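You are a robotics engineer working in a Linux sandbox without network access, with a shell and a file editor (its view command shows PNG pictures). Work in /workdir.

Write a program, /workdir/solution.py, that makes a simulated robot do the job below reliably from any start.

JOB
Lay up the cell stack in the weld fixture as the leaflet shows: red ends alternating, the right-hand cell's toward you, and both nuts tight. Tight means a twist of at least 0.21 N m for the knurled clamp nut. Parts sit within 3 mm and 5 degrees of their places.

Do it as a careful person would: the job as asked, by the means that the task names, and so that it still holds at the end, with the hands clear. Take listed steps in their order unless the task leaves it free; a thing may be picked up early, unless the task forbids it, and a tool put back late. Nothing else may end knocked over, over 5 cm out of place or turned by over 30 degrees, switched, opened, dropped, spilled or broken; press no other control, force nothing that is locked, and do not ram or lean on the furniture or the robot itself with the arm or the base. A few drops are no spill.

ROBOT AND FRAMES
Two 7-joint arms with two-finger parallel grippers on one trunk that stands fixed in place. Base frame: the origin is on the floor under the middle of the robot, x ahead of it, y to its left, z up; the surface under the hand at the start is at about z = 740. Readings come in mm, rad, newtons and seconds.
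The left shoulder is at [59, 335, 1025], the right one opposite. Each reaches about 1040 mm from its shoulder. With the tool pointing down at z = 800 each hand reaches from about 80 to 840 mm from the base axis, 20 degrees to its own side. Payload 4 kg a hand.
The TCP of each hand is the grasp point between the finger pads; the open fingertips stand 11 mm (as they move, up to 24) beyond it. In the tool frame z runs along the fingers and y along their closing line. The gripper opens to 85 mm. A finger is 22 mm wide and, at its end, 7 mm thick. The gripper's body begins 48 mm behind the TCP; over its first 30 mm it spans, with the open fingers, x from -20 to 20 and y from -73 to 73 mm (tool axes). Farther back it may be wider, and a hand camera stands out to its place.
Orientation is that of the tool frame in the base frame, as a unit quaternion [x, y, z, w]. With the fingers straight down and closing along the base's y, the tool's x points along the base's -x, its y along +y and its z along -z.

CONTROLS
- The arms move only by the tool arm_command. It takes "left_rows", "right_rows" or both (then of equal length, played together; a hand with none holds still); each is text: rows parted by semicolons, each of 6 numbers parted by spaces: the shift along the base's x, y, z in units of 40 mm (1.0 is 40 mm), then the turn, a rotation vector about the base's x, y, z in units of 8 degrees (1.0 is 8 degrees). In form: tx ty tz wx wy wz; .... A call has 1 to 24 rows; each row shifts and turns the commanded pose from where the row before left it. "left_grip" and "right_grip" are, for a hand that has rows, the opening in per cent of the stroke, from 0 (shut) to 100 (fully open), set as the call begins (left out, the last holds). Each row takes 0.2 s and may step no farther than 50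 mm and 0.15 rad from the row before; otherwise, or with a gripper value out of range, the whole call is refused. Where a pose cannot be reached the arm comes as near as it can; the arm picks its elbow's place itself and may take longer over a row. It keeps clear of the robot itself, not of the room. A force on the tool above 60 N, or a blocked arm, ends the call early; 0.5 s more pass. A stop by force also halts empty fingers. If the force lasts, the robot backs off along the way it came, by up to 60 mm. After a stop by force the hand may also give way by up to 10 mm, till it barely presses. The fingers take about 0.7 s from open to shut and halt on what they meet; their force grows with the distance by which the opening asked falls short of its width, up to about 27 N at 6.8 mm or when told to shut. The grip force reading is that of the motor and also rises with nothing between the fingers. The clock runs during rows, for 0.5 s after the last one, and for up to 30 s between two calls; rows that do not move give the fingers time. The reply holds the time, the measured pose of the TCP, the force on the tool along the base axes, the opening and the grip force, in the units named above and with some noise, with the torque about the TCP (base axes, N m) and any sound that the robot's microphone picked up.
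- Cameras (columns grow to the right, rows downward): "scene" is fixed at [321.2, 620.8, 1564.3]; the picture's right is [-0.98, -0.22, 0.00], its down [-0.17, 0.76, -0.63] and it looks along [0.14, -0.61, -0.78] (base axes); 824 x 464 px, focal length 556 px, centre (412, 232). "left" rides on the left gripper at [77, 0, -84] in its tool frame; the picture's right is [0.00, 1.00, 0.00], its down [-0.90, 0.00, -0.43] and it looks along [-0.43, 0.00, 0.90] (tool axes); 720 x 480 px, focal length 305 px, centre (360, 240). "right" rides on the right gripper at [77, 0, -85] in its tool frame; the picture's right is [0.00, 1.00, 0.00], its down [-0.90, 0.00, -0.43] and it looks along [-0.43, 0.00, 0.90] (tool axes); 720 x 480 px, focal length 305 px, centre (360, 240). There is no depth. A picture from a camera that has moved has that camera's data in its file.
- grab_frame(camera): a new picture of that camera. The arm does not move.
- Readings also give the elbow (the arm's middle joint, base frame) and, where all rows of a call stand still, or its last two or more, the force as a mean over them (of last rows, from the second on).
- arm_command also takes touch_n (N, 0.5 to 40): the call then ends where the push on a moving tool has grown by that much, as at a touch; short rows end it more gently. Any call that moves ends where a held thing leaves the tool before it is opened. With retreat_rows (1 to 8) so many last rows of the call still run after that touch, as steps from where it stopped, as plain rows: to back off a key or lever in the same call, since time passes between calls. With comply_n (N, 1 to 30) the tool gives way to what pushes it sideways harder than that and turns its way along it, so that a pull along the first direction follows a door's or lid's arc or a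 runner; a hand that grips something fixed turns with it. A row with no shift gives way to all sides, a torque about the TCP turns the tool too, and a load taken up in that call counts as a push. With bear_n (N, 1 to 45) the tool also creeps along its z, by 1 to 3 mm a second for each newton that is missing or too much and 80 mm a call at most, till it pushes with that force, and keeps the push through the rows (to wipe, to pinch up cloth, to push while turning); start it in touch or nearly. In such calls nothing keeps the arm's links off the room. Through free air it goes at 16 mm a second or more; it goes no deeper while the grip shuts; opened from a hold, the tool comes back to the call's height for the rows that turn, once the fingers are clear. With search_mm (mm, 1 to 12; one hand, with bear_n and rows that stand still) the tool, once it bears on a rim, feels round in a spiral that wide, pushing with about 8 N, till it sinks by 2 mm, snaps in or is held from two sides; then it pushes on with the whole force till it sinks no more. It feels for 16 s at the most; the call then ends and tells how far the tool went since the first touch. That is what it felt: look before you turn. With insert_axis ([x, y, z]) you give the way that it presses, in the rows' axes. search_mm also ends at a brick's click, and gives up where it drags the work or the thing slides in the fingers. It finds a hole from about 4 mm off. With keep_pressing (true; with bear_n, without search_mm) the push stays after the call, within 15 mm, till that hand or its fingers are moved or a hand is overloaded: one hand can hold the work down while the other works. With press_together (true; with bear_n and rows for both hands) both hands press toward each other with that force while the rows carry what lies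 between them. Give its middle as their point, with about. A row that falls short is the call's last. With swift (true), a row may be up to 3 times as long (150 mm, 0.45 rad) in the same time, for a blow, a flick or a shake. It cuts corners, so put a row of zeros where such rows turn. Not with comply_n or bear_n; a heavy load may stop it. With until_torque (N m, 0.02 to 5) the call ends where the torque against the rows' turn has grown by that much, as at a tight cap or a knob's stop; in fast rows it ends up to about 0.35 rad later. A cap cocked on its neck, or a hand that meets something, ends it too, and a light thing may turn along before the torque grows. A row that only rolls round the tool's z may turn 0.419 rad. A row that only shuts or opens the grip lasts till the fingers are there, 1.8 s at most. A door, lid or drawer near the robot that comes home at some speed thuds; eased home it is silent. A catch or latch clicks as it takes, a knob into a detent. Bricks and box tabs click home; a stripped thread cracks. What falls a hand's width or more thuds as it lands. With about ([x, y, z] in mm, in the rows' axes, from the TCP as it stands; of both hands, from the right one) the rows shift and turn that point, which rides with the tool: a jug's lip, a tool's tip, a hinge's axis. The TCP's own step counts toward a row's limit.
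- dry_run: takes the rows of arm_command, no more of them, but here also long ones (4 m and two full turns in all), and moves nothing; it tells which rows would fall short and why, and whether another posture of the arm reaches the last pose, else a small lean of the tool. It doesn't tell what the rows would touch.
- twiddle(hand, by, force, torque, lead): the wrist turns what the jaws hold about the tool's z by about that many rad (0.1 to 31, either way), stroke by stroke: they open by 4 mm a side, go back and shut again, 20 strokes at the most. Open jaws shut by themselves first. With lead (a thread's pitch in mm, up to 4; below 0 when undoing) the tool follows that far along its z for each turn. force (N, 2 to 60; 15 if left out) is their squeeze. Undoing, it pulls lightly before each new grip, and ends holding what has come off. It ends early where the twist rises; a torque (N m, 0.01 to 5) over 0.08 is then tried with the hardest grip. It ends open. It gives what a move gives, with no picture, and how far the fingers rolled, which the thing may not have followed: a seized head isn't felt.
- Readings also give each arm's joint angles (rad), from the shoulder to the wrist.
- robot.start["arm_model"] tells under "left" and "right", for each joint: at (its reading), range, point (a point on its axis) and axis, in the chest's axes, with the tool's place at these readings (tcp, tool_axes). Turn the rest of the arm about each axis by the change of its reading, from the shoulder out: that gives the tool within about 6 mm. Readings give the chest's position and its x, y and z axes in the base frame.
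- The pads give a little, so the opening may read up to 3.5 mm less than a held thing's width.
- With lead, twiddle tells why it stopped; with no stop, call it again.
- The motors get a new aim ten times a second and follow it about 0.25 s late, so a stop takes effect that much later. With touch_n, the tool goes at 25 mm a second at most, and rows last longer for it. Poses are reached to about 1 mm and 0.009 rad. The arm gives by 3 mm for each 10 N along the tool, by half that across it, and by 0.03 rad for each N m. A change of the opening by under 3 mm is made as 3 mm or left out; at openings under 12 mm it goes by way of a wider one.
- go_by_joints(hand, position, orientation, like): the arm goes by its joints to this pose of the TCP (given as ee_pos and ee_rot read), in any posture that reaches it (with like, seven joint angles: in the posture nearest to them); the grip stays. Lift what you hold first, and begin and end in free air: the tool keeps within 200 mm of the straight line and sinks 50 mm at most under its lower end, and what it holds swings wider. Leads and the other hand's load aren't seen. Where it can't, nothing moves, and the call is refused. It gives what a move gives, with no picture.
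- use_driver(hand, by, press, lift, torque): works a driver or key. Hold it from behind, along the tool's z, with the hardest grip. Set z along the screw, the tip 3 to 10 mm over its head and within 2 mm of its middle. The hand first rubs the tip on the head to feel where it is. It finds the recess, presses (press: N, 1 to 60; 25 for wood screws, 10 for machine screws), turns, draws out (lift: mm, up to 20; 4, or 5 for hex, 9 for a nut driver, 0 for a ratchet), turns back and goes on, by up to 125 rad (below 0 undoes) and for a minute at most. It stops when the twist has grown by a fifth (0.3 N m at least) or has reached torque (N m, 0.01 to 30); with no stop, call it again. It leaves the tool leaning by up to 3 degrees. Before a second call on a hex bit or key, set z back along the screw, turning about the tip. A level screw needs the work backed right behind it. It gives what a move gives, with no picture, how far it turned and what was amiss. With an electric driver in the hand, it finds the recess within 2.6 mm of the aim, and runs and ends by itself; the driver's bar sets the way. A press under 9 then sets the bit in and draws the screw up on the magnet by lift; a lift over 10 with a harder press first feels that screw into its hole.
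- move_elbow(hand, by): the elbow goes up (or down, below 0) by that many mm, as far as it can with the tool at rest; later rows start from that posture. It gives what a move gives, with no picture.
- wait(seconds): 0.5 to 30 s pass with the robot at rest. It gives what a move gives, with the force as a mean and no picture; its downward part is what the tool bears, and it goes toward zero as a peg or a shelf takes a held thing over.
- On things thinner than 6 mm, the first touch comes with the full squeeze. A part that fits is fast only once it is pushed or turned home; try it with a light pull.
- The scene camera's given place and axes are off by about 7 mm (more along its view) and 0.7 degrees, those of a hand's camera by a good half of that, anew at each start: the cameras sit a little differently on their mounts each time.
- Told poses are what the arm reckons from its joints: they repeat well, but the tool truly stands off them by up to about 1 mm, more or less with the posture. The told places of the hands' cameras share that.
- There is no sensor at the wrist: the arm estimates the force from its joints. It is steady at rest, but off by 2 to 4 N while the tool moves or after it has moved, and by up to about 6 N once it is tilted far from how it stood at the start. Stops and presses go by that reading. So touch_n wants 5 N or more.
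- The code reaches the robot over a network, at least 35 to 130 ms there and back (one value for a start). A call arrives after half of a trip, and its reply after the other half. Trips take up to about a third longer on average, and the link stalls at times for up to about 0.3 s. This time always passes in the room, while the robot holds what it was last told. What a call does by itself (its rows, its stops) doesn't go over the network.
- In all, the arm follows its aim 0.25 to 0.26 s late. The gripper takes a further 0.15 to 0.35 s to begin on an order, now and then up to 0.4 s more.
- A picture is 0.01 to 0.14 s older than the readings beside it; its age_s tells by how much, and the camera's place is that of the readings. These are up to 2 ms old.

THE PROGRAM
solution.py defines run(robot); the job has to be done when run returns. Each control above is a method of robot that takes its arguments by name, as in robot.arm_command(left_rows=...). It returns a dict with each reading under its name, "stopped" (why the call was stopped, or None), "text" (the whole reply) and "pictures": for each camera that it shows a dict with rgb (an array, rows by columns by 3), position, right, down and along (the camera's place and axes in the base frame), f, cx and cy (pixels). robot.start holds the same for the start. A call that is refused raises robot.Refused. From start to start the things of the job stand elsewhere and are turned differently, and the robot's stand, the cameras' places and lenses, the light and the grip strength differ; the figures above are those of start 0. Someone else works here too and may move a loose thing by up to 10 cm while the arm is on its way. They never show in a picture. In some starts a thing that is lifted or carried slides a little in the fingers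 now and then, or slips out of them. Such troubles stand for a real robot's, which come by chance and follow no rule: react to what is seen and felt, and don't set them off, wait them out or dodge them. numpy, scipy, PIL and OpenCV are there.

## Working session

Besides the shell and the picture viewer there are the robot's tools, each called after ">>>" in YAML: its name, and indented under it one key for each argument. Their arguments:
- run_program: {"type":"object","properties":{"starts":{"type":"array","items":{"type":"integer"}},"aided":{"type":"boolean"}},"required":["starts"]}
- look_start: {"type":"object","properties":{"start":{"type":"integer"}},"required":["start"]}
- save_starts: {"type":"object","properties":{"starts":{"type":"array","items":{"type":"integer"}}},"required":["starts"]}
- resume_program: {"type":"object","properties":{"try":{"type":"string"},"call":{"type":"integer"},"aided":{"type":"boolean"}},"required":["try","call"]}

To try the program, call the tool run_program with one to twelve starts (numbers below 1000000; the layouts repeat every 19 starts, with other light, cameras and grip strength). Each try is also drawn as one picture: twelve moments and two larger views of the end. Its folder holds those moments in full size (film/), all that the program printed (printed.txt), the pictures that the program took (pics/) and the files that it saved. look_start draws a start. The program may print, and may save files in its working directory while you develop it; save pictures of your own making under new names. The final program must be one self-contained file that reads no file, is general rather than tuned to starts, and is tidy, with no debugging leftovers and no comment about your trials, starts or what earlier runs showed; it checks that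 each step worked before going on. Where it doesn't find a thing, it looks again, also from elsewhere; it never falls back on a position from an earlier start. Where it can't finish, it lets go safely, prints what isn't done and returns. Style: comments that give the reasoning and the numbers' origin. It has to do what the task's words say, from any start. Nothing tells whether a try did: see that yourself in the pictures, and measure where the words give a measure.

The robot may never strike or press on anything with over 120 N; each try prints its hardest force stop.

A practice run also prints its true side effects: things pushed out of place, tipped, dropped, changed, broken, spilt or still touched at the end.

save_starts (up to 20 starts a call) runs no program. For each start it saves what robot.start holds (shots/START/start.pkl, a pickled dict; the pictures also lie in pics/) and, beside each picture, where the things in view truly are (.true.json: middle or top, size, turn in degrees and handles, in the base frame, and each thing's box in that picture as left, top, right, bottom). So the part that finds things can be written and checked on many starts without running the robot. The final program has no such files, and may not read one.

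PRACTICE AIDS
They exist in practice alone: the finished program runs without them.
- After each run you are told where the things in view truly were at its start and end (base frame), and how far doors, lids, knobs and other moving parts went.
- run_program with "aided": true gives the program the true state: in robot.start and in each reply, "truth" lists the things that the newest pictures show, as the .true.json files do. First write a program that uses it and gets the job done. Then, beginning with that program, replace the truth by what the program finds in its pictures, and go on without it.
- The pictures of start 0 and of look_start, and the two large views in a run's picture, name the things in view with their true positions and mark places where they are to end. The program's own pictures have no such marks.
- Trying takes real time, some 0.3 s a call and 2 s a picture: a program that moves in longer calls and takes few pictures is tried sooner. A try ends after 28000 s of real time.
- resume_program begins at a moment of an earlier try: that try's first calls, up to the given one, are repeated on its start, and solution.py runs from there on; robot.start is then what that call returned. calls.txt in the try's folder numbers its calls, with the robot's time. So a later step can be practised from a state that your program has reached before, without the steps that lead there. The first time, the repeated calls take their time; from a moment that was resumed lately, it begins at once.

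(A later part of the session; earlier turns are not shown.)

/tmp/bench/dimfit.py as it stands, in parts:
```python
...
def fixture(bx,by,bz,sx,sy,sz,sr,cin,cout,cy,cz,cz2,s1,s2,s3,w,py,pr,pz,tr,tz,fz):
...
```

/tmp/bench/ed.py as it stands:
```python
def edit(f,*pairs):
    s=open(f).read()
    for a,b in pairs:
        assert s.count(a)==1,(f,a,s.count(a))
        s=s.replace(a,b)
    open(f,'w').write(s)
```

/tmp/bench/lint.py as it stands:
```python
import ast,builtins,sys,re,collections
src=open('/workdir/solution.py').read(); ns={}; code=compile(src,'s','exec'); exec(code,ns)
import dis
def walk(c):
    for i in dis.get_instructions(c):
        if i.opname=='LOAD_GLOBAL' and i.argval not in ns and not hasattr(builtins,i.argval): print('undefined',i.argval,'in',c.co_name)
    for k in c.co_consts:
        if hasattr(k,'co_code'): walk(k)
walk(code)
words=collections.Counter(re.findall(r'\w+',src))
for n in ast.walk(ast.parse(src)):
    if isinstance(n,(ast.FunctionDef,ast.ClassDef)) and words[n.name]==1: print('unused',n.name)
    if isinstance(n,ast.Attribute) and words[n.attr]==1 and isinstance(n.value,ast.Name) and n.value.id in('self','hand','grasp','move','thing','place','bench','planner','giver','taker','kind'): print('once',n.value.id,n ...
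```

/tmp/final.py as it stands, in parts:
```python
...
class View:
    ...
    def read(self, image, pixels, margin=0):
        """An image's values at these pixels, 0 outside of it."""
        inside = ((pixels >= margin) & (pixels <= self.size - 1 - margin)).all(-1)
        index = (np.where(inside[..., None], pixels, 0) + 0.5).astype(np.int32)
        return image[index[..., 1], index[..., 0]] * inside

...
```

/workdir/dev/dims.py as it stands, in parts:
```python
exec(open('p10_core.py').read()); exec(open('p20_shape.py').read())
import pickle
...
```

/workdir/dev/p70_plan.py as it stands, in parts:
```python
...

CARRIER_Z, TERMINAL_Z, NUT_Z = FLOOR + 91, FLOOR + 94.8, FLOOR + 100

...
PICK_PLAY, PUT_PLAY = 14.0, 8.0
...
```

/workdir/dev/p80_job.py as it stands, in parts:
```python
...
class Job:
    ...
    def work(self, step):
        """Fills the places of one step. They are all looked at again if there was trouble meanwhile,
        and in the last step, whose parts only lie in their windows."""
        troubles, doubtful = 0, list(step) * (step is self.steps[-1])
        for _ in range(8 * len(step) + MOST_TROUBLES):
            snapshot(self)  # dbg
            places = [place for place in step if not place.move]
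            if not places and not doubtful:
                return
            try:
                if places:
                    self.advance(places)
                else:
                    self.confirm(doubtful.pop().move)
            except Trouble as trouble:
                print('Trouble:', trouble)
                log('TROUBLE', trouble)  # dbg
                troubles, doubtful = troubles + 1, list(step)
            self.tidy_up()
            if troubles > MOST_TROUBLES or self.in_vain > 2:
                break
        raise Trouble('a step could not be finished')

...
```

```bash
sed -n 1455,1472p /tmp/final.py; echo ...; sed -n 1499,1775p /tmp/final.py; echo ...; sed -n '/def hand_over/,/def gauge/p' /tmp/final.py; tail -8 /tmp/final.py
```

```text
# ---------------------------------------------------------------- the leaflet's steps

class Place:
    """Where a thing belongs. entry: how far it slides down its guides; thread: how far it is
    screwed down after that."""

    def __init__(self, name, kind, at, entry, yaw=0, thread=0.0):
        self.name, self.kind, self.pose, self.entry, self.thread = name, kind, pose(at, yaw), entry, thread
        self.move = None        # the move that has filled it
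        self.doubts = 0         # how often a thing was found not to sit right in it

    def seats(self, T):
        """All the poses in which the thing sits right, with the fixture at T."""
        return [T @ self.pose @ pose(yaw=turn) for turn in range(0, 360, self.kind.period or 90)]

    def guides(self, thing, fixture):
        """Whether a thing is in this place's guides, however far down."""
        miss = min((inv(T) @ thing.pose for T in self.seats(fixture)), key=lambda miss: norm(turn_of(miss)))
...
# ---------------------------------------------------------------- ways to hold a thing

PICK_PLAY, PUT_PLAY = 14.0, 8.0


def opening(width, play):
    """Openings under 12 mm are reached by way of a wider one, so none is used."""
    return min(max(14.0, width + play), OPEN)


class Grasp:
    """A way to hold a thing. side is a pose on its surface, with z pointing out of it: the fingers
    close along its y and reach `depth` mm past it. lean tips the wrist toward the camera's side.
    use: 'place' if the thing can go into its place so, 'lift' if it can only be taken elsewhere
    or handed over, 'raise' if it can only be tipped upright."""

    def __init__(self, kind, side, width, depth, lean, cost, use, sink=0.0):
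        self.kind, self.side, self.width, self.depth, self.lean = kind, side, width, depth, lean
        self.cost, self.use = cost, use
        self.sink = sink            # how much deeper the fingers feel for what is behind a thin edge
        self.frame = side @ pose((0, 0, -depth / 2))
        # The fingers are 22 mm wide, so with a lean it is their corner that reaches the depth.
        sine, cosine = abs(math.sin(math.radians(lean))), math.cos(math.radians(lean))
        beyond = max(0, depth / 2 - 11 * sine) / max(cosine, 1e-6)
        aside = math.copysign(max(0, 11 - depth / max(2 * sine, 1e-6)), lean)
        self.pose = self.frame @ pose(pitch=-lean) @ DOWN @ pose((-aside, 0, beyond - fingertip(width)))
        self.out = self.pose[:3, :3].T @ side[:3, 2]        # away from the thing, in the tool frame
        self.way = [pose(self.out * (depth + 8)), np.eye(4)]
        self.pick, self.span = self.pose, width             # the same while the thing still lies

    def squared(self, hold):
        """The pads square a thing up, so of the tool's pose on it only the place and the pitch
        in their plane are left open."""
        T = inv(self.frame) @ hold
        return self.frame @ pose((T[0, 3], 0, T[2, 3]), pitch=math.degrees(math.atan2(-T[0, 2], -T[2, 2]))) @ DOWN

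    def slanted(self, roll):
        """The same for a sheet that leans too far for the fingers to get in line with it. They
        straddle its rim at an angle, and it swings into line between them as it is lifted."""
        cosine, across = math.cos(math.radians(roll)), self.depth * math.tan(math.radians(roll))
        grasp = copy.copy(self)
        grasp.pick = self.side @ pose(roll=roll) @ pose(-across / 2 * Y) @ inv(self.side) @ self.pose
        grasp.span, grasp.cost = abs(across) + self.width / cosine, self.cost + 1 + (roll / 30) ** 2
        return grasp

    def hooked(self, sign):
        """The same for a thing that only just fits between the fingers: tilted by 10 degrees, one
        finger comes down beside it and pushes it along, while the other is lowered behind it."""
        tip = np.array([0, sign * OPEN / 2, fingertip(OPEN)])
        tilted = pose(tip, roll=10 * sign) @ pose(-tip)
        grasp = copy.copy(self)
        grasp.way = [shifted(tilted, self.out * (self.depth + 8) + 4 * sign * Y), shifted(tilted, 4 * sign * Y),
                     shifted(tilted, -sign * Y), pose(-4 * sign * Y)]
        return grasp


def top_grasps(kind, sides, depths, best_lean, x=0.0, leans=range(-48, 49, 6)):
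    """From above. sides: the turn of the fingers, and the thing's width there. A bridge's block
    is held well enough across its corners to be taken out of a tight spot, and so is a cell near one end."""
    return [Grasp(kind, pose((x, 0, kind.height), yaw), width, depth, lean,
                  abs(lean - best_lean) / 12 + (lean / 25) ** 4 + depths.index(depth) + abs(x) / 20 + 3 * askew,
                  'lift' if askew or abs(x) * kind.mass > 25 else 'place')
            for yaw, width in sides for askew in [kind is BRIDGE and yaw % 90 > 0] for depth in depths for lean in leans]


def rim_grasps(kind, width, depth, leans=range(-45, 46, 15)):
    """By its faces, anywhere round the rim of a sheet or a cell."""
    half = kind.boxes[0][1][0]
    grasps = [grasp for x in (-60, -32, 32, 60) for grasp in top_grasps(kind, ((0, width), (180, width)), (depth,), 0, x, leans)]
    sides = [(pose((x, 0, 0), roll=180), x) for x in (-60, -32, 0, 32, 60)]
    sides += [(pose((a * half, 0, kind.height / 2 + z), pitch=90 * a), half) for a in (-1, 1) for z in (-24, 0, 24)]
    return grasps + [Grasp(kind, side @ pose(yaw=yaw), width, depth, lean, abs(x) / 20 + (lean / 40) ** 2, 'lift')
                     for side, x in sides for yaw in (0, 180) for lean in leans]


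def slanted_grasps(kind, width):
    return [grasp.slanted(a * roll) for grasp in rim_grasps(kind, width, 14, (-15, 0, 15)) for a in (-1, 1) for roll in (20, 35, 50)]


def edge_grasps(kind, width, thickness):
    """Across a sheet that lies on its face, with the fingertips 1.5 mm short of what it lies on,
    or, where it lies hollow, past it."""
    grasps = []
    for a, x, yaw, lean in itertools.product((-1, 1), range(-48, 49, 16), (0, 180), range(-30, 31, 10)):
        side = pose((x, a * thickness / 2, kind.height / 2), roll=-90 * a) @ pose(yaw=yaw)
        cost = 2 + abs(x) / 25
        grasps.append(Grasp(kind, side, width, thickness - 1.5, lean, cost + abs(lean) / 4, 'lift', 6 * (thickness < 5)))
        grasps += [Grasp(kind, side, width, thickness + abs(lean) / 3, lean, cost + abs(lean) / 20, 'lift')] * (lean != 0)
        # Where one edge is propped up, the tool stays more upright, so as not to dig in at the other.
        for roll in (-24, -14, 14, 24) * (abs(lean) < 25):
            sine, cosine = math.sin(math.radians(abs(roll))), math.cos(math.radians(roll))
            high = width * sine + thickness * cosine
            grasps.append(Grasp(kind, side @ pose(-thickness / 2 * Z, roll=roll) @ pose(high / 2 * Z),
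                                width * cosine + thickness * sine, high - 1.5, lean, cost + 2 + abs(lean) / 10, 'lift', 3))
    return [one for grasp in grasps for one in ([grasp] if grasp.width < OPEN - 4 else map(grasp.hooked, (-1, 1)))]


def terminal_grasps():
    """A lying cell is too wide for the hand, but a terminal stands out by 3 mm, which is enough to
    raise it by. The fingers' corners come to its middle, where it can swing between them."""
    return [Grasp(CELL, pose((a * TERMINAL_X, 0, 94.2), yaw), 20, 2.2, lean, (90 - abs(lean)) / 15, 'raise', 2.5)
            for a in (-1, 1) for yaw in (90, 270) for lean in (-88, -75, -60, -45, 45, 60, 75, 88)]


def lug_grasps(kind):
    """By the foot, if it stands on its head. If it lies, its sleeve slopes down to the mat, so the
    fingers come in lengthwise, and hold it 2 mm high."""
    grasps = [Grasp(kind, pose(kind.height * Z, yaw) @ pose(-2 * np.sign(lean) * X), 15.5, 14.7, lean, abs(lean) / 10, 'place')
              for yaw in ROUND for lean in (-60, -52, -44, 44, 52, 60)]
    for grasp in grasps:
        grasp.out, grasp.way = -Z, [pose(-22 * Z), np.eye(4)]
    return grasps + [Grasp(kind, pose(yaw=yaw, roll=180), 24 if yaw % 180 else 21, 7.5, lean, 0, 'lift')
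                     for yaw in range(0, 360, 90) for lean in range(-54, 55, 12)]


ROUND = range(0, 360, 30)
GRASPS = {SEPARATOR: top_grasps(SEPARATOR, ((0, 3), (180, 3)), (22,), 18),
          PLATE: top_grasps(PLATE, ((0, 8), (180, 8)), (19.5, 11.5), 18),
          CELL: top_grasps(CELL, ((0, 26), (180, 26)), (14,), 12),
          CARRIER: top_grasps(CARRIER, ((90, 22), (270, 22)), (14,), 0),
          NUT: top_grasps(NUT, [(yaw, 30) for yaw in ROUND], (11.5,), 0),
          BRIDGE: top_grasps(BRIDGE, [(yaw, norm(np.abs(pose(yaw=yaw)[:2, 1]) @ (24, 16))) for yaw in ROUND], (12.5,), 0),
          RED_LUG: top_grasps(RED_LUG, [(yaw, 15.5) for yaw in ROUND], (14.7,), 0),
          BLACK_LUG: top_grasps(BLACK_LUG, [(yaw, 15.5) for yaw in ROUND], (14.7,), 0)}
# Further ones for things that have fallen.
RESCUES = {SEPARATOR: rim_grasps(SEPARATOR, 3, 18) + slanted_grasps(SEPARATOR, 3) + edge_grasps(SEPARATOR, 80, 3),
           PLATE: rim_grasps(PLATE, 8, 18) + slanted_grasps(PLATE, 8) + edge_grasps(PLATE, 84, 8),
           CELL: rim_grasps(CELL, 26, 26) + terminal_grasps(),
           BRIDGE: [Grasp(BRIDGE, pose(yaw=yaw, roll=180), 24 if yaw % 180 else 52, 12, lean, 0, 'lift')
                    for yaw in range(0, 360, 90) for lean in range(-60, 61, 12)],
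           # The pads touch a nut's rim only along one line, so it is their corners that are set on that.
           NUT: [Grasp(NUT, pose(6 * Z, yaw, roll=180) @ pose(3 * np.sign(lean) * X), 30, 7.5, lean, 0, 'lift')
                 for yaw in ROUND for lean in range(-54, 55, 12)],
           RED_LUG: lug_grasps(RED_LUG), BLACK_LUG: lug_grasps(BLACK_LUG)}


def strain(hand, T, kind):
    """A cost for coming near either end of the arm's reach, or of its last joint's range."""
    slack = min(hand.slack(T, kind.mass), norm(hand.wrist(T)) - FOLDED)
    left = hand.turn_left(T) if slack >= 0 else -90
    if left < -10:
        return math.inf
    return max(0, 2 - slack / 20) + max(0, 2 - left / 8) + hand.turn(T) / 600


def clearance(poses, widths, obstacles):
    """The least room that the gripper has at these poses and openings; none if it is in the bench."""
    boxes = solids([(make_gripper(width), T) for T in poses for width in widths])
    return gap(boxes, obstacles, 10.0) if bounds(boxes)[0][:, 2].min() > BENCH_Z - 1 else 0


def crowding(room):
    return math.inf if room < 1.0 else max(0, 8 - room) / 3


def pick_pose(hand, grasp, T):
    """A far thing may be taken a little askew; the fingers square it up as they shut."""
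    return hand.in_reach(T @ grasp.pick, carry(T, grasp.frame[:3, 3]), grasp.kind.mass, 8)


def pick_costs(hands, bench, thing, obstacles):
    """What it costs to take up a thing, for each hand and grasp that can."""
    kind, T, costs = thing.kind, thing.pose, {}
    for hand, grasp in itertools.product(hands, GRASPS[kind] + RESCUES.get(kind, []) * thing.fallen):
        tool = T @ grasp.pick
        if tool[2, 2] > (0.1 if grasp.pick is grasp.pose else -0.7) or hand.slack(tool, kind.mass) < -45:
            continue
        tool = pick_pose(hand, grasp, T)
        cost = grasp.cost + strain(hand, tool, kind) + norm(turn_of(inv(tool) @ T @ grasp.pick))
        cost += 3 * bench.snags_at(tool)
        widths = grasp.width, opening(grasp.span, PICK_PLAY)
        room = clearance([tool], widths, obstacles) if cost < math.inf else 0
        if thing.fallen and room >= 1:
            way = [tool @ step for step in grasp.way]
            above = [shifted(way[0], z * Z) for z in range(0, 140, 20)]
            room = min(room, clearance(way + above, widths[1:], obstacles), 4 * clearance(above, widths[1:], solids([(kind, T)])))
            cost += 4 * (1 + tool[2, 2]) ** 2
        if room >= 1:
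            costs[hand, grasp] = cost + crowding(room)
    return costs


def put_costs(holds, T, entry, obstacles, short=0.0):
    """The same for setting a thing down at T, or letting it go so many mm short of that."""
    costs = {}
    for hand, grasp in holds:
        tool = T @ grasp.pose
        cost = strain(hand, shifted(tool, (entry + 15) * Z), grasp.kind) if tool[2, 2] < -0.4 else math.inf
        if cost < math.inf:
            away = (T @ grasp.side)[:3, 2]
            tools = [shifted(tool, short * Z)] + [shifted(tool, (grasp.depth + 10) * away)] * bool(away[2] < 0.9)
            cost += crowding(clearance(tools, (grasp.width, opening(grasp.width, PUT_PLAY)), obstacles))
        if cost < math.inf:
            costs[hand, grasp] = cost
    return costs


def place_costs(holds, place, fixture, obstacles):
    """For each hand and grasp: (the cost of filling a place, the thing's pose there)."""
    # A nut is spun down about the tool's axis, and the wrist needs room to turn.
    holds = [(hand, grasp) for hand, grasp in holds if grasp.use == 'place' and not (place.kind is NUT and grasp.lean)]
    ways = {}
    for T in place.seats(shifted(fixture, place.thread * Z)):
        for (hand, grasp), cost in put_costs(holds, T, place.entry, obstacles, 20 * (place.kind is CELL)).items():
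            if place.kind is NUT:
                cost += (170 - hand.turn_left(T @ grasp.pose)) / 40
            ways.setdefault((hand, grasp), []).append((cost, T))
    return ways


# ---------------------------------------------------------------- ways to move a thing

class Move:
    """A hand takes a thing from its origin to a goal: its place, a free spot, or, with relay,
    the other hand, which then takes it to its place."""

    def __init__(self, cost, hand, grasp, thing, goal, place=None, relay=False, swing=0.0):
        self.cost, self.hand, self.grasp, self.thing, self.swing = cost, hand, grasp, thing, swing
        self.goal, self.place, self.relay, self.rescue = goal, place, relay, thing.fallen
        self.origin = thing.pose        # where it is put down if the move can't be finished


AWKWARD = 8.5       # an easy move costs 1 to 5


class Planner:
    """The moves that there are for one thing, as the bench stands."""

    def __init__(self, hands, bench, thing, after=None):
        self.hands, self.bench, self.kind = hands, bench, thing.kind
        self.thing = thing if after is None else Thing(thing.kind, after)       # as it would lie after a push
        self.fixture = bench.of(FIXTURE)[0].pose
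        self.obstacles = solids(bench.others(thing))
        # A gap under this is a collision, and not just the error with which it is seen to lie on something.
        self.touch = min(gap(solids([(self.kind, self.thing.pose)]), self.obstacles), 0) - 2.5
        self.picks = pick_costs(hands, bench, self.thing, self.obstacles) if thing.loose else {}
        self.lifts = {hold: cost for hold, cost in self.picks.items() if hold[1].use != 'raise'}

    def is_free(self, place):
        """Whether no other thing has fallen into a place or across the way to it."""
        way = solids([(self.kind, shifted(place.seats(self.fixture)[0], z * Z)) for z in (0, place.entry)])
        return all(gap(way, solids([(thing.kind, thing.pose)])) > 0
                   for thing in self.bench.things if thing.fallen and thing is not self.thing)

    def direct(self, place):
        """To its place in one go, with no more turning on the way than is needed. The nearest
        things go first, so that none is carried over the others."""
        far = norm(self.thing.pose[:2, 3] - carry(self.fixture, place.pose[:3, 3])[:2]) / 200
        return [Move(self.picks[hand, grasp] + cost + far + abs(turn) / 150, hand, grasp, self.thing, T, place)
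                for (hand, grasp), ways in place_costs(self.picks, place, self.fixture, self.obstacles).items() if self.is_free(place)
                for cost, T in ways for turn in [hand.numbers(T @ grasp.pose)[5] - hand.numbers(self.thing.pose @ grasp.pick)[5]]]

    def arrivals(self, place):
        """The moves that would have brought it to a place in whose guides it is already."""
        holds = list(itertools.product(self.hands, GRASPS[self.kind]))
        return [Move(grasp.cost + cost, hand, grasp, self.thing, T, place)
                for (hand, grasp), ways in place_costs(holds, place, self.fixture, self.obstacles).items() for cost, T in ways]

    def indirect(self, place):
        return self.staging(place) + (self.rolling() + self.raising() + self.relays(place) if self.thing.fallen else [])

    def free_spots(self, rest):
        """Poses on bare mat with room round them, those nearest to the fixture's front first."""
        low, high = bounds(solids([(self.kind, rest)]))
        low, high = low.min(0) - 12, high.max(0) + 12
        foot = np.array(list(itertools.product(np.arange(low[0], high[0] + 4, 5), np.arange(low[1], high[1] + 4, 5), [0])))
        places = carry(self.fixture, list(itertools.product(range(-300, 61, 20), range(-400, 501, 20), [0])))
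        places = places[np.argsort(np.linalg.norm(places - carry(self.fixture, (-190, 0, 0)), axis=1))]
        yaws = range(0, 360 if tilt_of(self.thing.pose) > 8 else self.kind.period or 90, 90)
        bare = np.array([self.bench.is_bare(places[:, None] + carry(pose(yaw=yaw), foot)).all(1) for yaw in yaws])
        for i, j in zip(*np.nonzero(bare.T)):
            T = pose(places[i], yaws[j]) @ rest
            if gap(solids([(self.kind, T)]), self.obstacles) > 20:
                yield T

    def staging(self, place):
        """Upright onto a free spot, from which it can go to its place. Sheets don't stand by themselves."""
...
    def hand_over(self, move):
        """Gives the thing to the other hand. As it may have swung in the first one, it is
        measured from there and from two places on the other's way."""
        taking = self.meet(move)
        giver, taker, thing, grasp = move.hand, taking.hand, move.thing, taking.grasp
        views, fingers = [giver.picture()], [(make_fingers(giver.width), giver.tool)]
        take = thing.pose @ grasp.pose
        aside = -60 * np.sign((inv(take) @ giver.tool @ pose((0, 0, -100)))[1, 3])
        try:
            for go, step, reach in ((taker.travel, pose((0, aside, -100)), 10), (taker.move, grasp.way[0] @ pose(10 * grasp.out), 3)):
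                go(thing.pose @ grasp.pose @ step, width=grasp.width + 20)
                views.append(taker.picture())
                thing.pose, edges = tumbled_fit(views, thing.kind, thing.pose, reach, fingers)
            giver.hold = inv(thing.pose) @ giver.tool
            self.grab(taking)
        except Trouble:
            self.withdraw(taker)
            raise
        self.busy, self.move, giver.load = taker, taking, None
        giver.grip(opening(move.grasp.width, 20))
        self.withdraw(giver)
        return taking

    def withdraw(self, hand):
        hand.move(hand.aim @ pose((0, 0, -100)), 15.0)
        self.park(hand)

    # ------------------------------------------------------------ setting down

    def gauge(self, move, view):
            with contextlib.suppress(Trouble):
                self.park(hand)
        left = [place.name for place in self.places if not place.move]
        print('Not in place: ' + ', '.join(left) if left else 'The stack is laid up and both nuts are tight.')


def run(robot):
    Job(robot).do()
```

```bash
cd /workdir/dev; cat build.py; head -14 p10_core.py; cat > /tmp/e.py <<'E'
from ed import edit
s=open('p10_core.py').read()
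s='''"""Lays up the cell stack in the weld fixture, in the leaflet's order: separators and plates, cells,
carrier, nuts, and then the bridges and lugs.

Everything is found in the hand cameras' pictures: first roughly by colour, then to a fraction of a
millimetre by fitting its edges. The cameras themselves are measured against the fixture. Each part
is looked at before it is taken, measured again in the fingers, fed in by feel and checked in its
place. What has been moved, has slid or has fallen is searched for and taken up again.

Lengths are in mm and angles in degrees, unless said otherwise.
"""
'''+s
open('p10_core.py','w').write(s)
edit('p80_job.py', ("""            except Trouble as trouble:
                print('Trouble:', trouble)
                log('TROUBLE', trouble)  # dbg
""","""            except (Trouble, ValueError) as trouble:        # the latter from a fit that can't be solved
                print('Trouble:', trouble)
                log('TROUBLE', trouble)  # dbg
                log(__import__('traceback').format_exc()) if isinstance(trouble, ValueError) else 0  # dbg
"""))
edit('p70_plan.py', ("PICK_PLAY, PUT_PLAY = 14.0, 8.0", "PICK_PLAY, PUT_PLAY = 14.0, 8.0     # by how much the fingers open wider than a thing, to take and to leave it"),
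("CARRIER_Z, TERMINAL_Z, NUT_Z =", "# Heights in the finished stack: on the cells' lids, on their terminals, and on the carrier's ears.\nCARRIER_Z, TERMINAL_Z, NUT_Z ="))
E
PYTHONPATH=. python3 /tmp/e.py; python3 build.py; python3 lint.py; python3 -c "print([(s,s%19) for s in (230,233,235,239,240,243)])"
```

```text
import glob,sys
final='--final' in sys.argv
parts=sorted(glob.glob('/workdir/dev/p[0-9]*.py'))
src=''.join(open(f).read() for f in parts if not(final and 'dbg' in f))
if final: src=''.join(l for l in src.splitlines(True) if not l.rstrip().endswith('# dbg'))
for extra in sys.argv[1:]:
    if extra!='--final': src+='\n\n'+open('/workdir/dev/'+extra).read()
open('/workdir/solution.py','w').write(src); compile(src,'s','exec'); print(len(src.splitlines()),'lines')
import collections
import contextlib
import copy
import functools
import itertools
import math

import cv2
import numpy as np
from scipy.spatial.transform import Rotation

X, Y, Z = np.eye(3)


2719 lines
unused run
unused restore
unused __getattr__
[(230, 2), (233, 5), (235, 7), (239, 11), (240, 12), (243, 15)]
```

>>> run_program:
  starts: [230,233,235,239,240,243]

```text
start 230: the program ran to its end; ended at 2231 s after 783 calls; force stops 0; side effects: none; picture: runs/047_start230/film.png
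truly, at the start (base frame, mm): prismatic cell middle [600.0, 392.0, 787.0], turned -77.0 degrees; prismatic cell middle [682.0, 234.0, 793.0], turned -90.0 degrees; prismatic cell middle [682.0, 176.0, 793.0], turned -90.0 degrees; prismatic cell middle [667.0, 74.0, 787.0], turned -90.0 degrees; pressure plate middle [692.0, -245.0, 788.0], turned -90.0 degrees; pressure plate middle [692.0, -405.0, 788.0], turned -90.0 degrees; insulating separator middle [692.0, -283.0, 786.0], turned -90.0 degrees; insulating separator middle [692.0, -326.0, 786.0], turned -90.0 degrees; insulating separator middle [692.0, -363.0, 786.0], turned -90.0 degrees; busbar carrier middle [495.0, -438.0, 753.0], turned -102.0 degrees; bridge busbar middle [524.0, 96.0, 750.0], turned -120.0 degrees; bridge busbar middle [466.0, 41.0, 750.0], turned 85.0 degrees; bridge busbar middle [786.0, -96.0, 750.0], turned 145.0 degrees; black pole lug middle [497.0, 201.0, 751.0], turned -24.0 degrees; red pole lug middle [455.0, 125.0, 751.0], turned -40.0 degrees; knurled clamp nut middle [515.0, -36.0, 748.0], turned -140.0 degrees
truly, at the end (base frame, mm): prismatic cell middle [600.0, 392.0, 787.0], turned -77.0 degrees; prismatic cell middle [682.0, 234.0, 793.0], turned -90.0 degrees; prismatic cell middle [682.0, 176.0, 793.0], turned -90.0 degrees; prismatic cell middle [667.0, 74.0, 787.0], turned -90.0 degrees; pressure plate middle [647.0, -1.0, 796.0], turned -90.0 degrees; pressure plate middle [878.0, -404.0, 779.0], turned -5.0 degrees; insulating separator middle [647.0, -65.0, 794.0], turned -90.0 degrees; insulating separator middle [648.0, -95.0, 794.0], turned -90.0 degrees; insulating separator middle [647.0, -34.0, 794.0], turned -90.0 degrees; busbar carrier middle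 [495.0, -438.0, 753.0], turned -102.0 degrees; bridge busbar middle [524.0, 96.0, 750.0], turned -120.0 degrees; bridge busbar middle [466.0, 41.0, 750.0], turned 85.0 degrees; bridge busbar middle [447.0, -65.0, 750.0], turned 90.0 degrees; black pole lug middle [497.0, 201.0, 751.0], turned -24.0 degrees; red pole lug middle [455.0, 125.0, 751.0], turned -40.0 degrees; knurled clamp nut middle [515.0, -36.0, 748.0], turned -140.0 degrees
Trouble: the fingers did not shut on the bridge busbar as they should
Trouble: the separator slipped out of the fingers
Trouble: the pressure plate slipped out of the fingers
Trouble: the right arm fell short of its aim
Trouble: the right arm fell short of its aim
Trouble: the right arm fell short of its aim
Trouble: the right arm fell short of its aim
Trouble: the right arm fell short of its aim
Trouble: the right arm fell short of its aim
Trouble: the right arm fell short of its aim
Trouble: the right arm fell short of its aim
Trouble: the right arm fell short of its aim
Trouble: the right arm fell short of its aim
Trouble: the right arm fell short of its aim
Trouble: the right arm fell short of its aim
Trouble: the pressure plate slipped out of the fingers
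Giving up: a step could not be finished
Not in place: left plate, right plate, cell 3 from the right, cell 1 from the right, cell 2 from the right, cell 4 from the right, carrier, left nut, right nut, far left bridge, far right bridge, near bridge, black lug, red lug

start 233: the program ran to its end; ended at 1278 s after 572 calls; force stops 0; side effects: none; picture: runs/047_start233/film.png
truly, at the start (base frame, mm): prismatic cell middle [582.0, 192.0, 793.0], turned -90.0 degrees; prismatic cell middle [582.0, 134.0, 793.0], turned -90.0 degrees; prismatic cell middle [582.0, 76.0, 793.0], turned -90.0 degrees; prismatic cell middle [582.0, 18.0, 793.0], turned -90.0 degrees; pressure plate middle [592.0, -345.0, 788.0], turned -90.0 degrees; pressure plate middle [592.0, -505.0, 788.0], turned -90.0 degrees; insulating separator middle [592.0, -384.0, 786.0], turned -90.0 degrees; insulating separator middle [592.0, -426.0, 786.0], turned -90.0 degrees; insulating separator middle [592.0, -464.0, 786.0], turned -90.0 degrees; busbar carrier middle [392.0, -420.0, 753.0], turned -90.0 degrees; bridge busbar middle [443.0, 142.0, 750.0], turned -132.0 degrees; bridge busbar middle [362.0, -94.0, 750.0], turned -87.0 degrees; bridge busbar middle [437.0, -6.0, 750.0], turned -115.0 degrees; black pole lug middle [371.0, 43.0, 751.0], turned 101.0 degrees; red pole lug middle [708.0, -113.0, 751.0], turned -172.0 degrees; knurled clamp nut middle [358.0, -31.0, 748.0], turned -91.0 degrees
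truly, at the end (base frame, mm): prismatic cell middle [548.0, -119.0, 801.0], turned -90.0 degrees; prismatic cell middle [546.0, -180.0, 801.0], turned -90.0 degrees; prismatic cell middle [547.0, -211.0, 801.0], turned 89.0 degrees; prismatic cell middle [547.0, -150.0, 801.0], turned 90.0 degrees; pressure plate middle [546.0, -101.0, 796.0], turned -90.0 degrees; pressure plate middle [546.0, -228.0, 796.0], turned -90.0 degrees; insulating separator middle [547.0, -165.0, 794.0], turned -90.0 degrees; insulating separator middle [547.0, -134.0, 794.0], turned -90.0 degrees; insulating separator middle [547.0, -195.0, 794.0], turned -90.0 degrees; busbar carrier middle [547.0, -165.0, 858.0], turned -90.0 degrees; bridge busbar middle [493.0, -165.0, 859.0], turned -90.0 degrees; bridge busbar middle [603.0, -135.0, 859.0], turned -90.0 degrees; bridge busbar middle [603.0, -196.0, 859.0], turned -91.0 degrees; black pole lug middle [493.0, -120.0, 860.0], turned 92.0 degrees; red pole lug middle [492.0, -211.0, 860.0], turned -91.0 degrees; knurled clamp nut middle [547.0, -69.0, 862.0], turned 167.0 degrees
The stack is laid up and both nuts are tight.

start 235: the program ran to its end; ended at 1474 s after 640 calls; force stops 0; side effects: none; picture: runs/047_start235/film.png
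truly, at the start (base frame, mm): prismatic cell middle [780.0, 345.0, 787.0], turned 3.0 degrees; prismatic cell middle [682.0, 234.0, 793.0], turned -90.0 degrees; prismatic cell middle [682.0, 176.0, 793.0], turned -90.0 degrees; prismatic cell middle [682.0, 118.0, 793.0], turned -90.0 degrees; pressure plate middle [692.0, -245.0, 788.0], turned -90.0 degrees; pressure plate middle [692.0, -405.0, 788.0], turned -90.0 degrees; insulating separator middle [692.0, -284.0, 786.0], turned -90.0 degrees; insulating separator middle [692.0, -326.0, 786.0], turned -90.0 degrees; insulating separator middle [692.0, -364.0, 786.0], turned -90.0 degrees; busbar carrier middle [498.0, -336.0, 753.0], turned -87.0 degrees; bridge busbar middle [681.0, 389.0, 750.0], turned -103.0 degrees; bridge busbar middle [447.0, 222.0, 750.0], turned -158.0 degrees; bridge busbar middle [420.0, 48.0, 750.0], turned -71.0 degrees; black pole lug middle [498.0, 296.0, 751.0], turned -75.0 degrees; red pole lug middle [501.0, 121.0, 751.0], turned 79.0 degrees; knurled clamp nut middle [521.0, -5.0, 748.0], turned 167.0 degrees
truly, at the end (base frame, mm): prismatic cell middle [646.0, -19.0, 801.0], turned -90.0 degrees; prismatic cell middle [647.0, -50.0, 801.0], turned 90.0 degrees; prismatic cell middle [647.0, -111.0, 801.0], turned 90.0 degrees; prismatic cell middle [647.0, -80.0, 801.0], turned -90.0 degrees; pressure plate middle [647.0, -1.0, 796.0], turned -90.0 degrees; pressure plate middle [646.0, -129.0, 796.0], turned -90.0 degrees; insulating separator middle [647.0, -65.0, 794.0], turned -90.0 degrees; insulating separator middle [647.0, -35.0, 794.0], turned -90.0 degrees; insulating separator middle [647.0, -95.0, 794.0], turned -90.0 degrees; busbar carrier middle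 [647.0, -65.0, 858.0], turned -90.0 degrees; bridge busbar middle [592.0, -65.0, 859.0], turned -90.0 degrees; bridge busbar middle [701.0, -96.0, 859.0], turned 90.0 degrees; bridge busbar middle [703.0, -34.0, 859.0], turned -90.0 degrees; black pole lug middle [593.0, -19.0, 860.0], turned -91.0 degrees; red pole lug middle [593.0, -110.0, 860.0], turned 90.0 degrees; knurled clamp nut middle [647.0, 31.0, 862.0], turned -67.0 degrees
The stack is laid up and both nuts are tight.

start 239: the program ran to its end; ended at 1584 s after 665 calls; force stops 0; side effects: none; picture: runs/047_start239/film.png
truly, at the start (base frame, mm): prismatic cell middle [682.0, 342.0, 793.0], turned -90.0 degrees; prismatic cell middle [682.0, 284.0, 793.0], turned -90.0 degrees; prismatic cell middle [682.0, 226.0, 793.0], turned -90.0 degrees; prismatic cell middle [682.0, 168.0, 793.0], turned -90.0 degrees; pressure plate middle [692.0, -195.0, 788.0], turned -90.0 degrees; pressure plate middle [692.0, -355.0, 788.0], turned -90.0 degrees; insulating separator middle [692.0, -234.0, 786.0], turned -90.0 degrees; insulating separator middle [692.0, -276.0, 786.0], turned -90.0 degrees; insulating separator middle [692.0, -314.0, 786.0], turned -90.0 degrees; busbar carrier middle [513.0, -312.0, 753.0], turned 91.0 degrees; bridge busbar middle [455.0, 408.0, 750.0], turned 163.0 degrees; bridge busbar middle [488.0, 111.0, 750.0], turned 165.0 degrees; bridge busbar middle [520.0, 459.0, 750.0], turned 75.0 degrees; black pole lug middle [567.0, 157.0, 751.0], turned 94.0 degrees; red pole lug middle [478.0, 199.0, 751.0], turned -55.0 degrees; knurled clamp nut middle [477.0, -32.0, 748.0], turned 78.0 degrees
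truly, at the end (base frame, mm): prismatic cell middle [648.0, 31.0, 801.0], turned -90.0 degrees; prismatic cell middle [648.0, -61.0, 801.0], turned 90.0 degrees; prismatic cell middle [647.0, 0.0, 801.0], turned 90.0 degrees; prismatic cell middle [646.0, -30.0, 801.0], turned -90.0 degrees; pressure plate middle [647.0, 49.0, 796.0], turned -90.0 degrees; busbar carrier middle [647.0, -16.0, 858.0], turned -90.0 degrees; bridge busbar middle [703.0, 14.0, 859.0], turned 90.0 degrees; bridge busbar middle [702.0, -46.0, 859.0], turned 89.0 degrees; knurled clamp nut middle [647.0, 81.0, 862.0], turned -19.0 degrees; knurled clamp nut middle [647.0, -111.0, 862.0], turned -59.0 degrees; hex key middle [672.0, 665.0, 796.0], turned 0.0 degrees; coding peg middle [572.0, 665.0, 765.0], turned -90.0 degrees; stop post middle [652.0, 720.0, 762.0], turned -90.0 degrees
Trouble: the busbar carrier is no longer where it was
The stack is laid up and both nuts are tight.

start 240: the program ran to its end; ended at 1406 s after 636 calls; force stops 0; side effects: none; picture: runs/047_start240/film.png
truly, at the start (base frame, mm): prismatic cell middle [688.0, 413.0, 787.0], turned 60.0 degrees; prismatic cell middle [582.0, 284.0, 793.0], turned -90.0 degrees; prismatic cell middle [582.0, 226.0, 793.0], turned -90.0 degrees; prismatic cell middle [582.0, 168.0, 793.0], turned -90.0 degrees; pressure plate middle [592.0, -195.0, 788.0], turned -90.0 degrees; pressure plate middle [592.0, -355.0, 788.0], turned -90.0 degrees; insulating separator middle [592.0, -234.0, 786.0], turned -90.0 degrees; insulating separator middle [592.0, -276.0, 786.0], turned -90.0 degrees; insulating separator middle [592.0, -314.0, 786.0], turned -90.0 degrees; busbar carrier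 middle [409.0, -266.0, 753.0], turned -86.0 degrees; bridge busbar middle [353.0, 327.0, 750.0], turned 111.0 degrees; bridge busbar middle [431.0, 313.0, 750.0], turned 14.0 degrees; bridge busbar middle [491.0, 472.0, 750.0], turned -93.0 degrees; black pole lug middle [372.0, 228.0, 751.0], turned -65.0 degrees; red pole lug middle [472.0, 210.0, 751.0], turned 58.0 degrees; knurled clamp nut middle [361.0, 15.0, 748.0], turned 160.0 degrees
truly, at the end (base frame, mm): prismatic cell middle [546.0, 30.0, 801.0], turned -90.0 degrees; prismatic cell middle [546.0, -31.0, 801.0], turned -90.0 degrees; prismatic cell middle [547.0, -61.0, 801.0], turned 90.0 degrees; prismatic cell middle [548.0, 0.0, 801.0], turned 90.0 degrees; pressure plate middle [547.0, 49.0, 796.0], turned -90.0 degrees; pressure plate middle [547.0, -78.0, 796.0], turned -90.0 degrees; insulating separator middle [547.0, -15.0, 794.0], turned -90.0 degrees; insulating separator middle [547.0, 15.0, 794.0], turned -90.0 degrees; insulating separator middle [547.0, -46.0, 794.0], turned -90.0 degrees; busbar carrier middle [547.0, -15.0, 858.0], turned -90.0 degrees; bridge busbar middle [603.0, 15.0, 859.0], turned 90.0 degrees; bridge busbar middle [602.0, -47.0, 859.0], turned 90.0 degrees; bridge busbar middle [492.0, -16.0, 859.0], turned -91.0 degrees; black pole lug middle [493.0, 30.0, 860.0], turned -91.0 degrees; red pole lug middle [492.0, -60.0, 860.0], turned 88.0 degrees; knurled clamp nut middle [547.0, 81.0, 862.0], turned 59.0 degrees
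Trouble: the separator slipped out of the fingers
The stack is laid up and both nuts are tight.

start 243: the program ran to its end; ended at 1397 s after 623 calls; force stops 0; side effects: none; picture: runs/047_start243/film.png
truly, at the start (base frame, mm): prismatic cell middle [510.0, 474.0, 791.0], turned -15.0 degrees; prismatic cell middle [482.0, 334.0, 793.0], turned -90.0 degrees; prismatic cell middle [482.0, 276.0, 793.0], turned -90.0 degrees; prismatic cell middle [482.0, 218.0, 793.0], turned -90.0 degrees; pressure plate middle [492.0, -145.0, 788.0], turned -90.0 degrees; pressure plate middle [492.0, -305.0, 788.0], turned -90.0 degrees; insulating separator middle [492.0, -184.0, 786.0], turned -90.0 degrees; insulating separator middle [492.0, -226.0, 786.0], turned -90.0 degrees; insulating separator middle [492.0, -264.0, 786.0], turned -90.0 degrees; busbar carrier middle [312.0, -161.0, 753.0], turned 94.0 degrees; bridge busbar middle [332.0, 370.0, 750.0], turned -1.0 degrees; bridge busbar middle [274.0, 140.0, 750.0], turned 134.0 degrees; bridge busbar middle [291.0, 248.0, 750.0], turned 113.0 degrees; black pole lug middle [590.0, 93.0, 751.0], turned 86.0 degrees; red pole lug middle [359.0, 297.0, 751.0], turned -10.0 degrees; knurled clamp nut middle [326.0, 46.0, 748.0], turned -22.0 degrees
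truly, at the end (base frame, mm): prismatic cell middle [447.0, 81.0, 801.0], turned -90.0 degrees; prismatic cell middle [446.0, 19.0, 801.0], turned -90.0 degrees; prismatic cell middle [446.0, -11.0, 801.0], turned 90.0 degrees; prismatic cell middle [446.0, 51.0, 801.0], turned 90.0 degrees; pressure plate middle [447.0, 99.0, 796.0], turned -90.0 degrees; pressure plate middle [446.0, -28.0, 796.0], turned -90.0 degrees; insulating separator middle [446.0, 35.0, 794.0], turned -90.0 degrees; insulating separator middle [447.0, 65.0, 794.0], turned -90.0 degrees; insulating separator middle [448.0, 4.0, 794.0], turned -90.0 degrees; busbar carrier middle [447.0, 35.0, 858.0], turned -90.0 degrees; bridge busbar middle [392.0, 35.0, 859.0], turned -90.0 degrees; bridge busbar middle [502.0, 65.0, 859.0], turned 90.0 degrees; bridge busbar middle [503.0, 5.0, 859.0], turned 90.0 degrees; black pole lug middle [392.0, 80.0, 860.0], turned 90.0 degrees; red pole lug middle [392.0, -11.0, 860.0], turned -87.0 degrees; knurled clamp nut middle [447.0, -61.0, 862.0], turned 51.0 degrees
Trouble: the busbar carrier is no longer where it was
The stack is laid up and both nuts are tight.
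```

```bash
cd /workdir/dev; L=../runs/047_start230/log.txt; n=$(grep -n "plate slipped" $L | head -1 | cut -d: -f1); tail -n +$((n-6)) $L | grep -v "TRUTH gauge\|  held\|  new \|snap" | cut -c1-215 | head -48
```

```text
[186 396s]   hover [0.67 0.61] 1.0 (-0.22 -0.15 0.17 | -0.05 0.02 0.09) (691.71 -244.30 744.78 | 0.37 -0.14 0.09)
[189 401s]   gripped 7.9 31.5 [ 1.9 -0.2  1.1] (-0.28 -1.30 -0.72 | -0.04 -0.39 0.27)
[194 410s]   in hand (-0.02 0.00 0.39 | 0.00 -0.09 0.04) w 7.9
[196 411s]   anchor 0.58 (-0.17 0.09 -0.08 | 0.03 0.02 -0.01) miss (-0.38 -0.24 60.83 | -0.04 0.02 -0.20)
[198 413s]   anchor 0.59 (-0.19 0.02 -0.14 | 0.04 0.00 -0.05) miss (0.22 0.20 55.96 | 0.00 0.05 0.34)
[199 414s] TROUBLE the pressure plate slipped out of the fingers
[209 438s]   sighting pressure plate [646.72  -0.13 740.  ] 0.14 (646.22 -1.05 752.37 | -0.09 0.05 -0.02) TRUTH []
[242 553s]   sighting pressure plate [602.  12. 740.] 0.16 (660.57 0.56 833.79 | 67.71 -0.28 -0.12) TRUTH []
[251 605s]   sighting pressure plate [660.41 -38.07 740.  ] 0.11 (698.69 0.55 827.56 | 86.37 -74.73 -86.19) TRUTH []
[260 658s]   sighting pressure plate [718. -20. 740.] 0.14 (589.39 -77.95 844.01 | -89.88 -7.42 -89.98) TRUTH []
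[270 712s]   sighting pressure plate [ 686. -260.  740.] 0.17 (623.19 -37.32 829.79 | -74.24 -0.47 -179.08) TRUTH []
[279 764s]   sighting pressure plate [623.93 -77.49 740.  ] 0.14 (646.35 -0.75 752.64 | 0.02 0.14 -0.01) TRUTH []
[309 869s]   sighting pressure plate [674.  -4. 740.] 0.14 (646.27 -1.28 752.99 | -0.11 -0.09 0.11) TRUTH []
[319 924s]   sighting pressure plate [ 694. -324.  740.] 0.06 (890.05 -471.96 815.69 | 56.77 -21.54 -147.60) TRUTH []
[328 976s]   sighting pressure plate [558.  28. 740.] 0.15 (645.93 -0.83 752.43 | -0.06 0.20 0.13) TRUTH []
[329 976s] left plate   right cost 8.3 place side [ 0  0 84  0  0  0] w 8 depth 11.5 lean 18 (691.79 -404.79 744.47 | -0.19 0.08 -0.09) -> (646.28 -1.10 754.00 | 0.00 0.00 -0.01)
[331 1010s]   inspect True (-0.24 0.53 -0.06 | -0.00 -0.05 0.04)
[334 1014s]   hover [0.61 0.49] 1.0 (0.42 -0.15 -0.04 | 0.08 -0.15 0.14) (691.96 -404.41 744.37 | -0.11 -0.13 0.08)
[337 1018s]   gripped 7.9 31.7 [ 1.5 -0.1  0. ] (0.23 -0.15 -0.07 | -0.10 -0.18 -0.00)
[342 1027s]   in hand (-0.15 -0.01 0.26 | -0.00 -0.02 0.03) w 7.9
[343 1028s]   SHORT right [639.48  -1.09 912.17  -0.01 -18.16  -0.04] (-16.21 0.45 -17.51 | -0.53 -2.57 0.40) [ 21.03  46.12 -27.62  66.18  37.82  58.73 125.02]
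[343 1028s] TROUBLE the right arm fell short of its aim
[344 1030s]   SHORT right [649.43  -0.65 991.39   0.51 -20.73  -0.35] (18.65 -0.23 21.31 | 0.55 2.90 -0.19) [ 21.03  45.38 -29.28  61.08  35.12  66.52 128.51]
[348 1036s]   in hand (-0.38 0.01 0.05 | -0.00 0.10 0.01) w 7.9
[350 1041s]   set down (0.88 -0.87 -0.47 | -0.12 -0.61 -0.08) [-0.3 -0.8  2.7]
[353 1045s] left plate   right cost 11.5 place side [  0   0  84   0   0 180] w 8 depth 11.5 lean -12 (691.96 -404.41 744.37 | -0.11 -0.13 0.08) -> (646.28 -1.10 754.00 | 0.00 0.00 -0.01)
[357 1060s]   inspect True (0.24 -0.90 -0.19 | -0.28 -0.01 -0.08)
[360 1065s]   hover [0.59 0.49] 1.0 (-0.12 0.01 -0.11 | 0.06 0.01 0.04) (692.09 -405.31 744.08 | -0.34 -0.13 0.04)
[363 1069s]   gripped 7.9 32.1 [0.4 0.1 0.9] (0.40 0.57 -1.12 | -0.13 -0.07 0.06)
[368 1078s]   in hand (0.39 -0.01 -0.09 | 0.00 -0.03 0.01) w 7.9
[369 1080s]   SHORT right [ 642.52   -1.11  913.24   -0.01  -11.96 -180.03] (2.57 -4.58 -21.38 | 0.48 1.14 -0.20) [ 38.1   46.52  12.2   58.33  -2.98  64.29 -29.28]
[369 1080s] TROUBLE the right arm fell short of its aim
[370 1081s]   SHORT right [ 640.61    3.47  990.76    0.49  -13.1  -179.77] (-4.56 4.39 24.34 | -0.70 -1.05 0.05) [ 37.41  46.18  12.2   52.71  -2.81  71.39 -28.99]
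[374 1088s]   in hand (0.25 -0.02 -0.05 | 0.00 -0.02 0.02) w 7.9
[376 1092s]   set down (0.91 0.94 0.24 | -0.01 -0.29 0.07) [0.2 0.3 0.5]
[379 1096s] left plate   right cost 15.1 place side [  0   0  84   0   0 180] w 8 depth 11.5 lean 12 (692.09 -405.31 744.08 | -0.34 -0.13 0.04) -> (646.28 -1.10 754.00 | 0.00 0.00 179.99)
[382 1108s]   inspect True (1.40 0.88 0.07 | 0.11 0.05 0.10)
[385 1112s]   hover [0.56 0.62] 1.0 (-0.22 0.00 0.19 | 0.13 0.12 -0.04) (693.27 -404.43 744.33 | -0.10 0.05 0.11)
[388 1117s]   gripped 7.9 31.8 [0.9 0.1 2.2] (0.24 0.17 0.63 | -0.12 0.11 -0.01)
[394 1129s]   in hand (0.29 -0.04 0.21 | -0.02 0.00 0.05) w 7.9
[395 1131s]   SHORT right [641.58  -1.07 911.1    0.01 -11.89  -0.07] (-12.09 1.05 -19.97 | -0.53 -2.36 0.46) [ 24.92  48.19 -17.7   57.18  23.2   65.37 136.19]
[395 1131s] TROUBLE the right arm fell short of its aim
[396 1132s]   SHORT right [649.3   -0.03 990.15   0.52 -14.25  -0.46] (15.80 -1.46 24.47 | 0.50 2.55 -0.62) [ 24.81  47.73 -19.02  52.2   21.77  72.99 138.48]
[401 1143s]   in hand (-0.39 -0.00 0.02 | -0.00 0.14 -0.00) w 7.9
[403 1147s]   set down (-0.20 -0.73 0.38 | -0.23 0.32 -0.14) [1.7 0.7 3.7]
[406 1150s] left plate   right cost 16.6 place side [  0   0  84   0   0 180] w 8 depth 11.5 lean -30 (693.27 -404.43 744.33 | -0.10 0.05 0.11) -> (646.28 -1.10 754.00 | 0.00 0.00 -0.01)
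[409 1159s]   inspect True (0.04 -0.35 -0.25 | -0.24 -0.02 -0.05)
[412 1163s]   hover [0.58 0.39] 1.0 (0.09 -0.02 -0.23 | 0.04 -0.02 -0.03) (693.40 -404.80 743.84 | -0.30 0.00 0.03)
```

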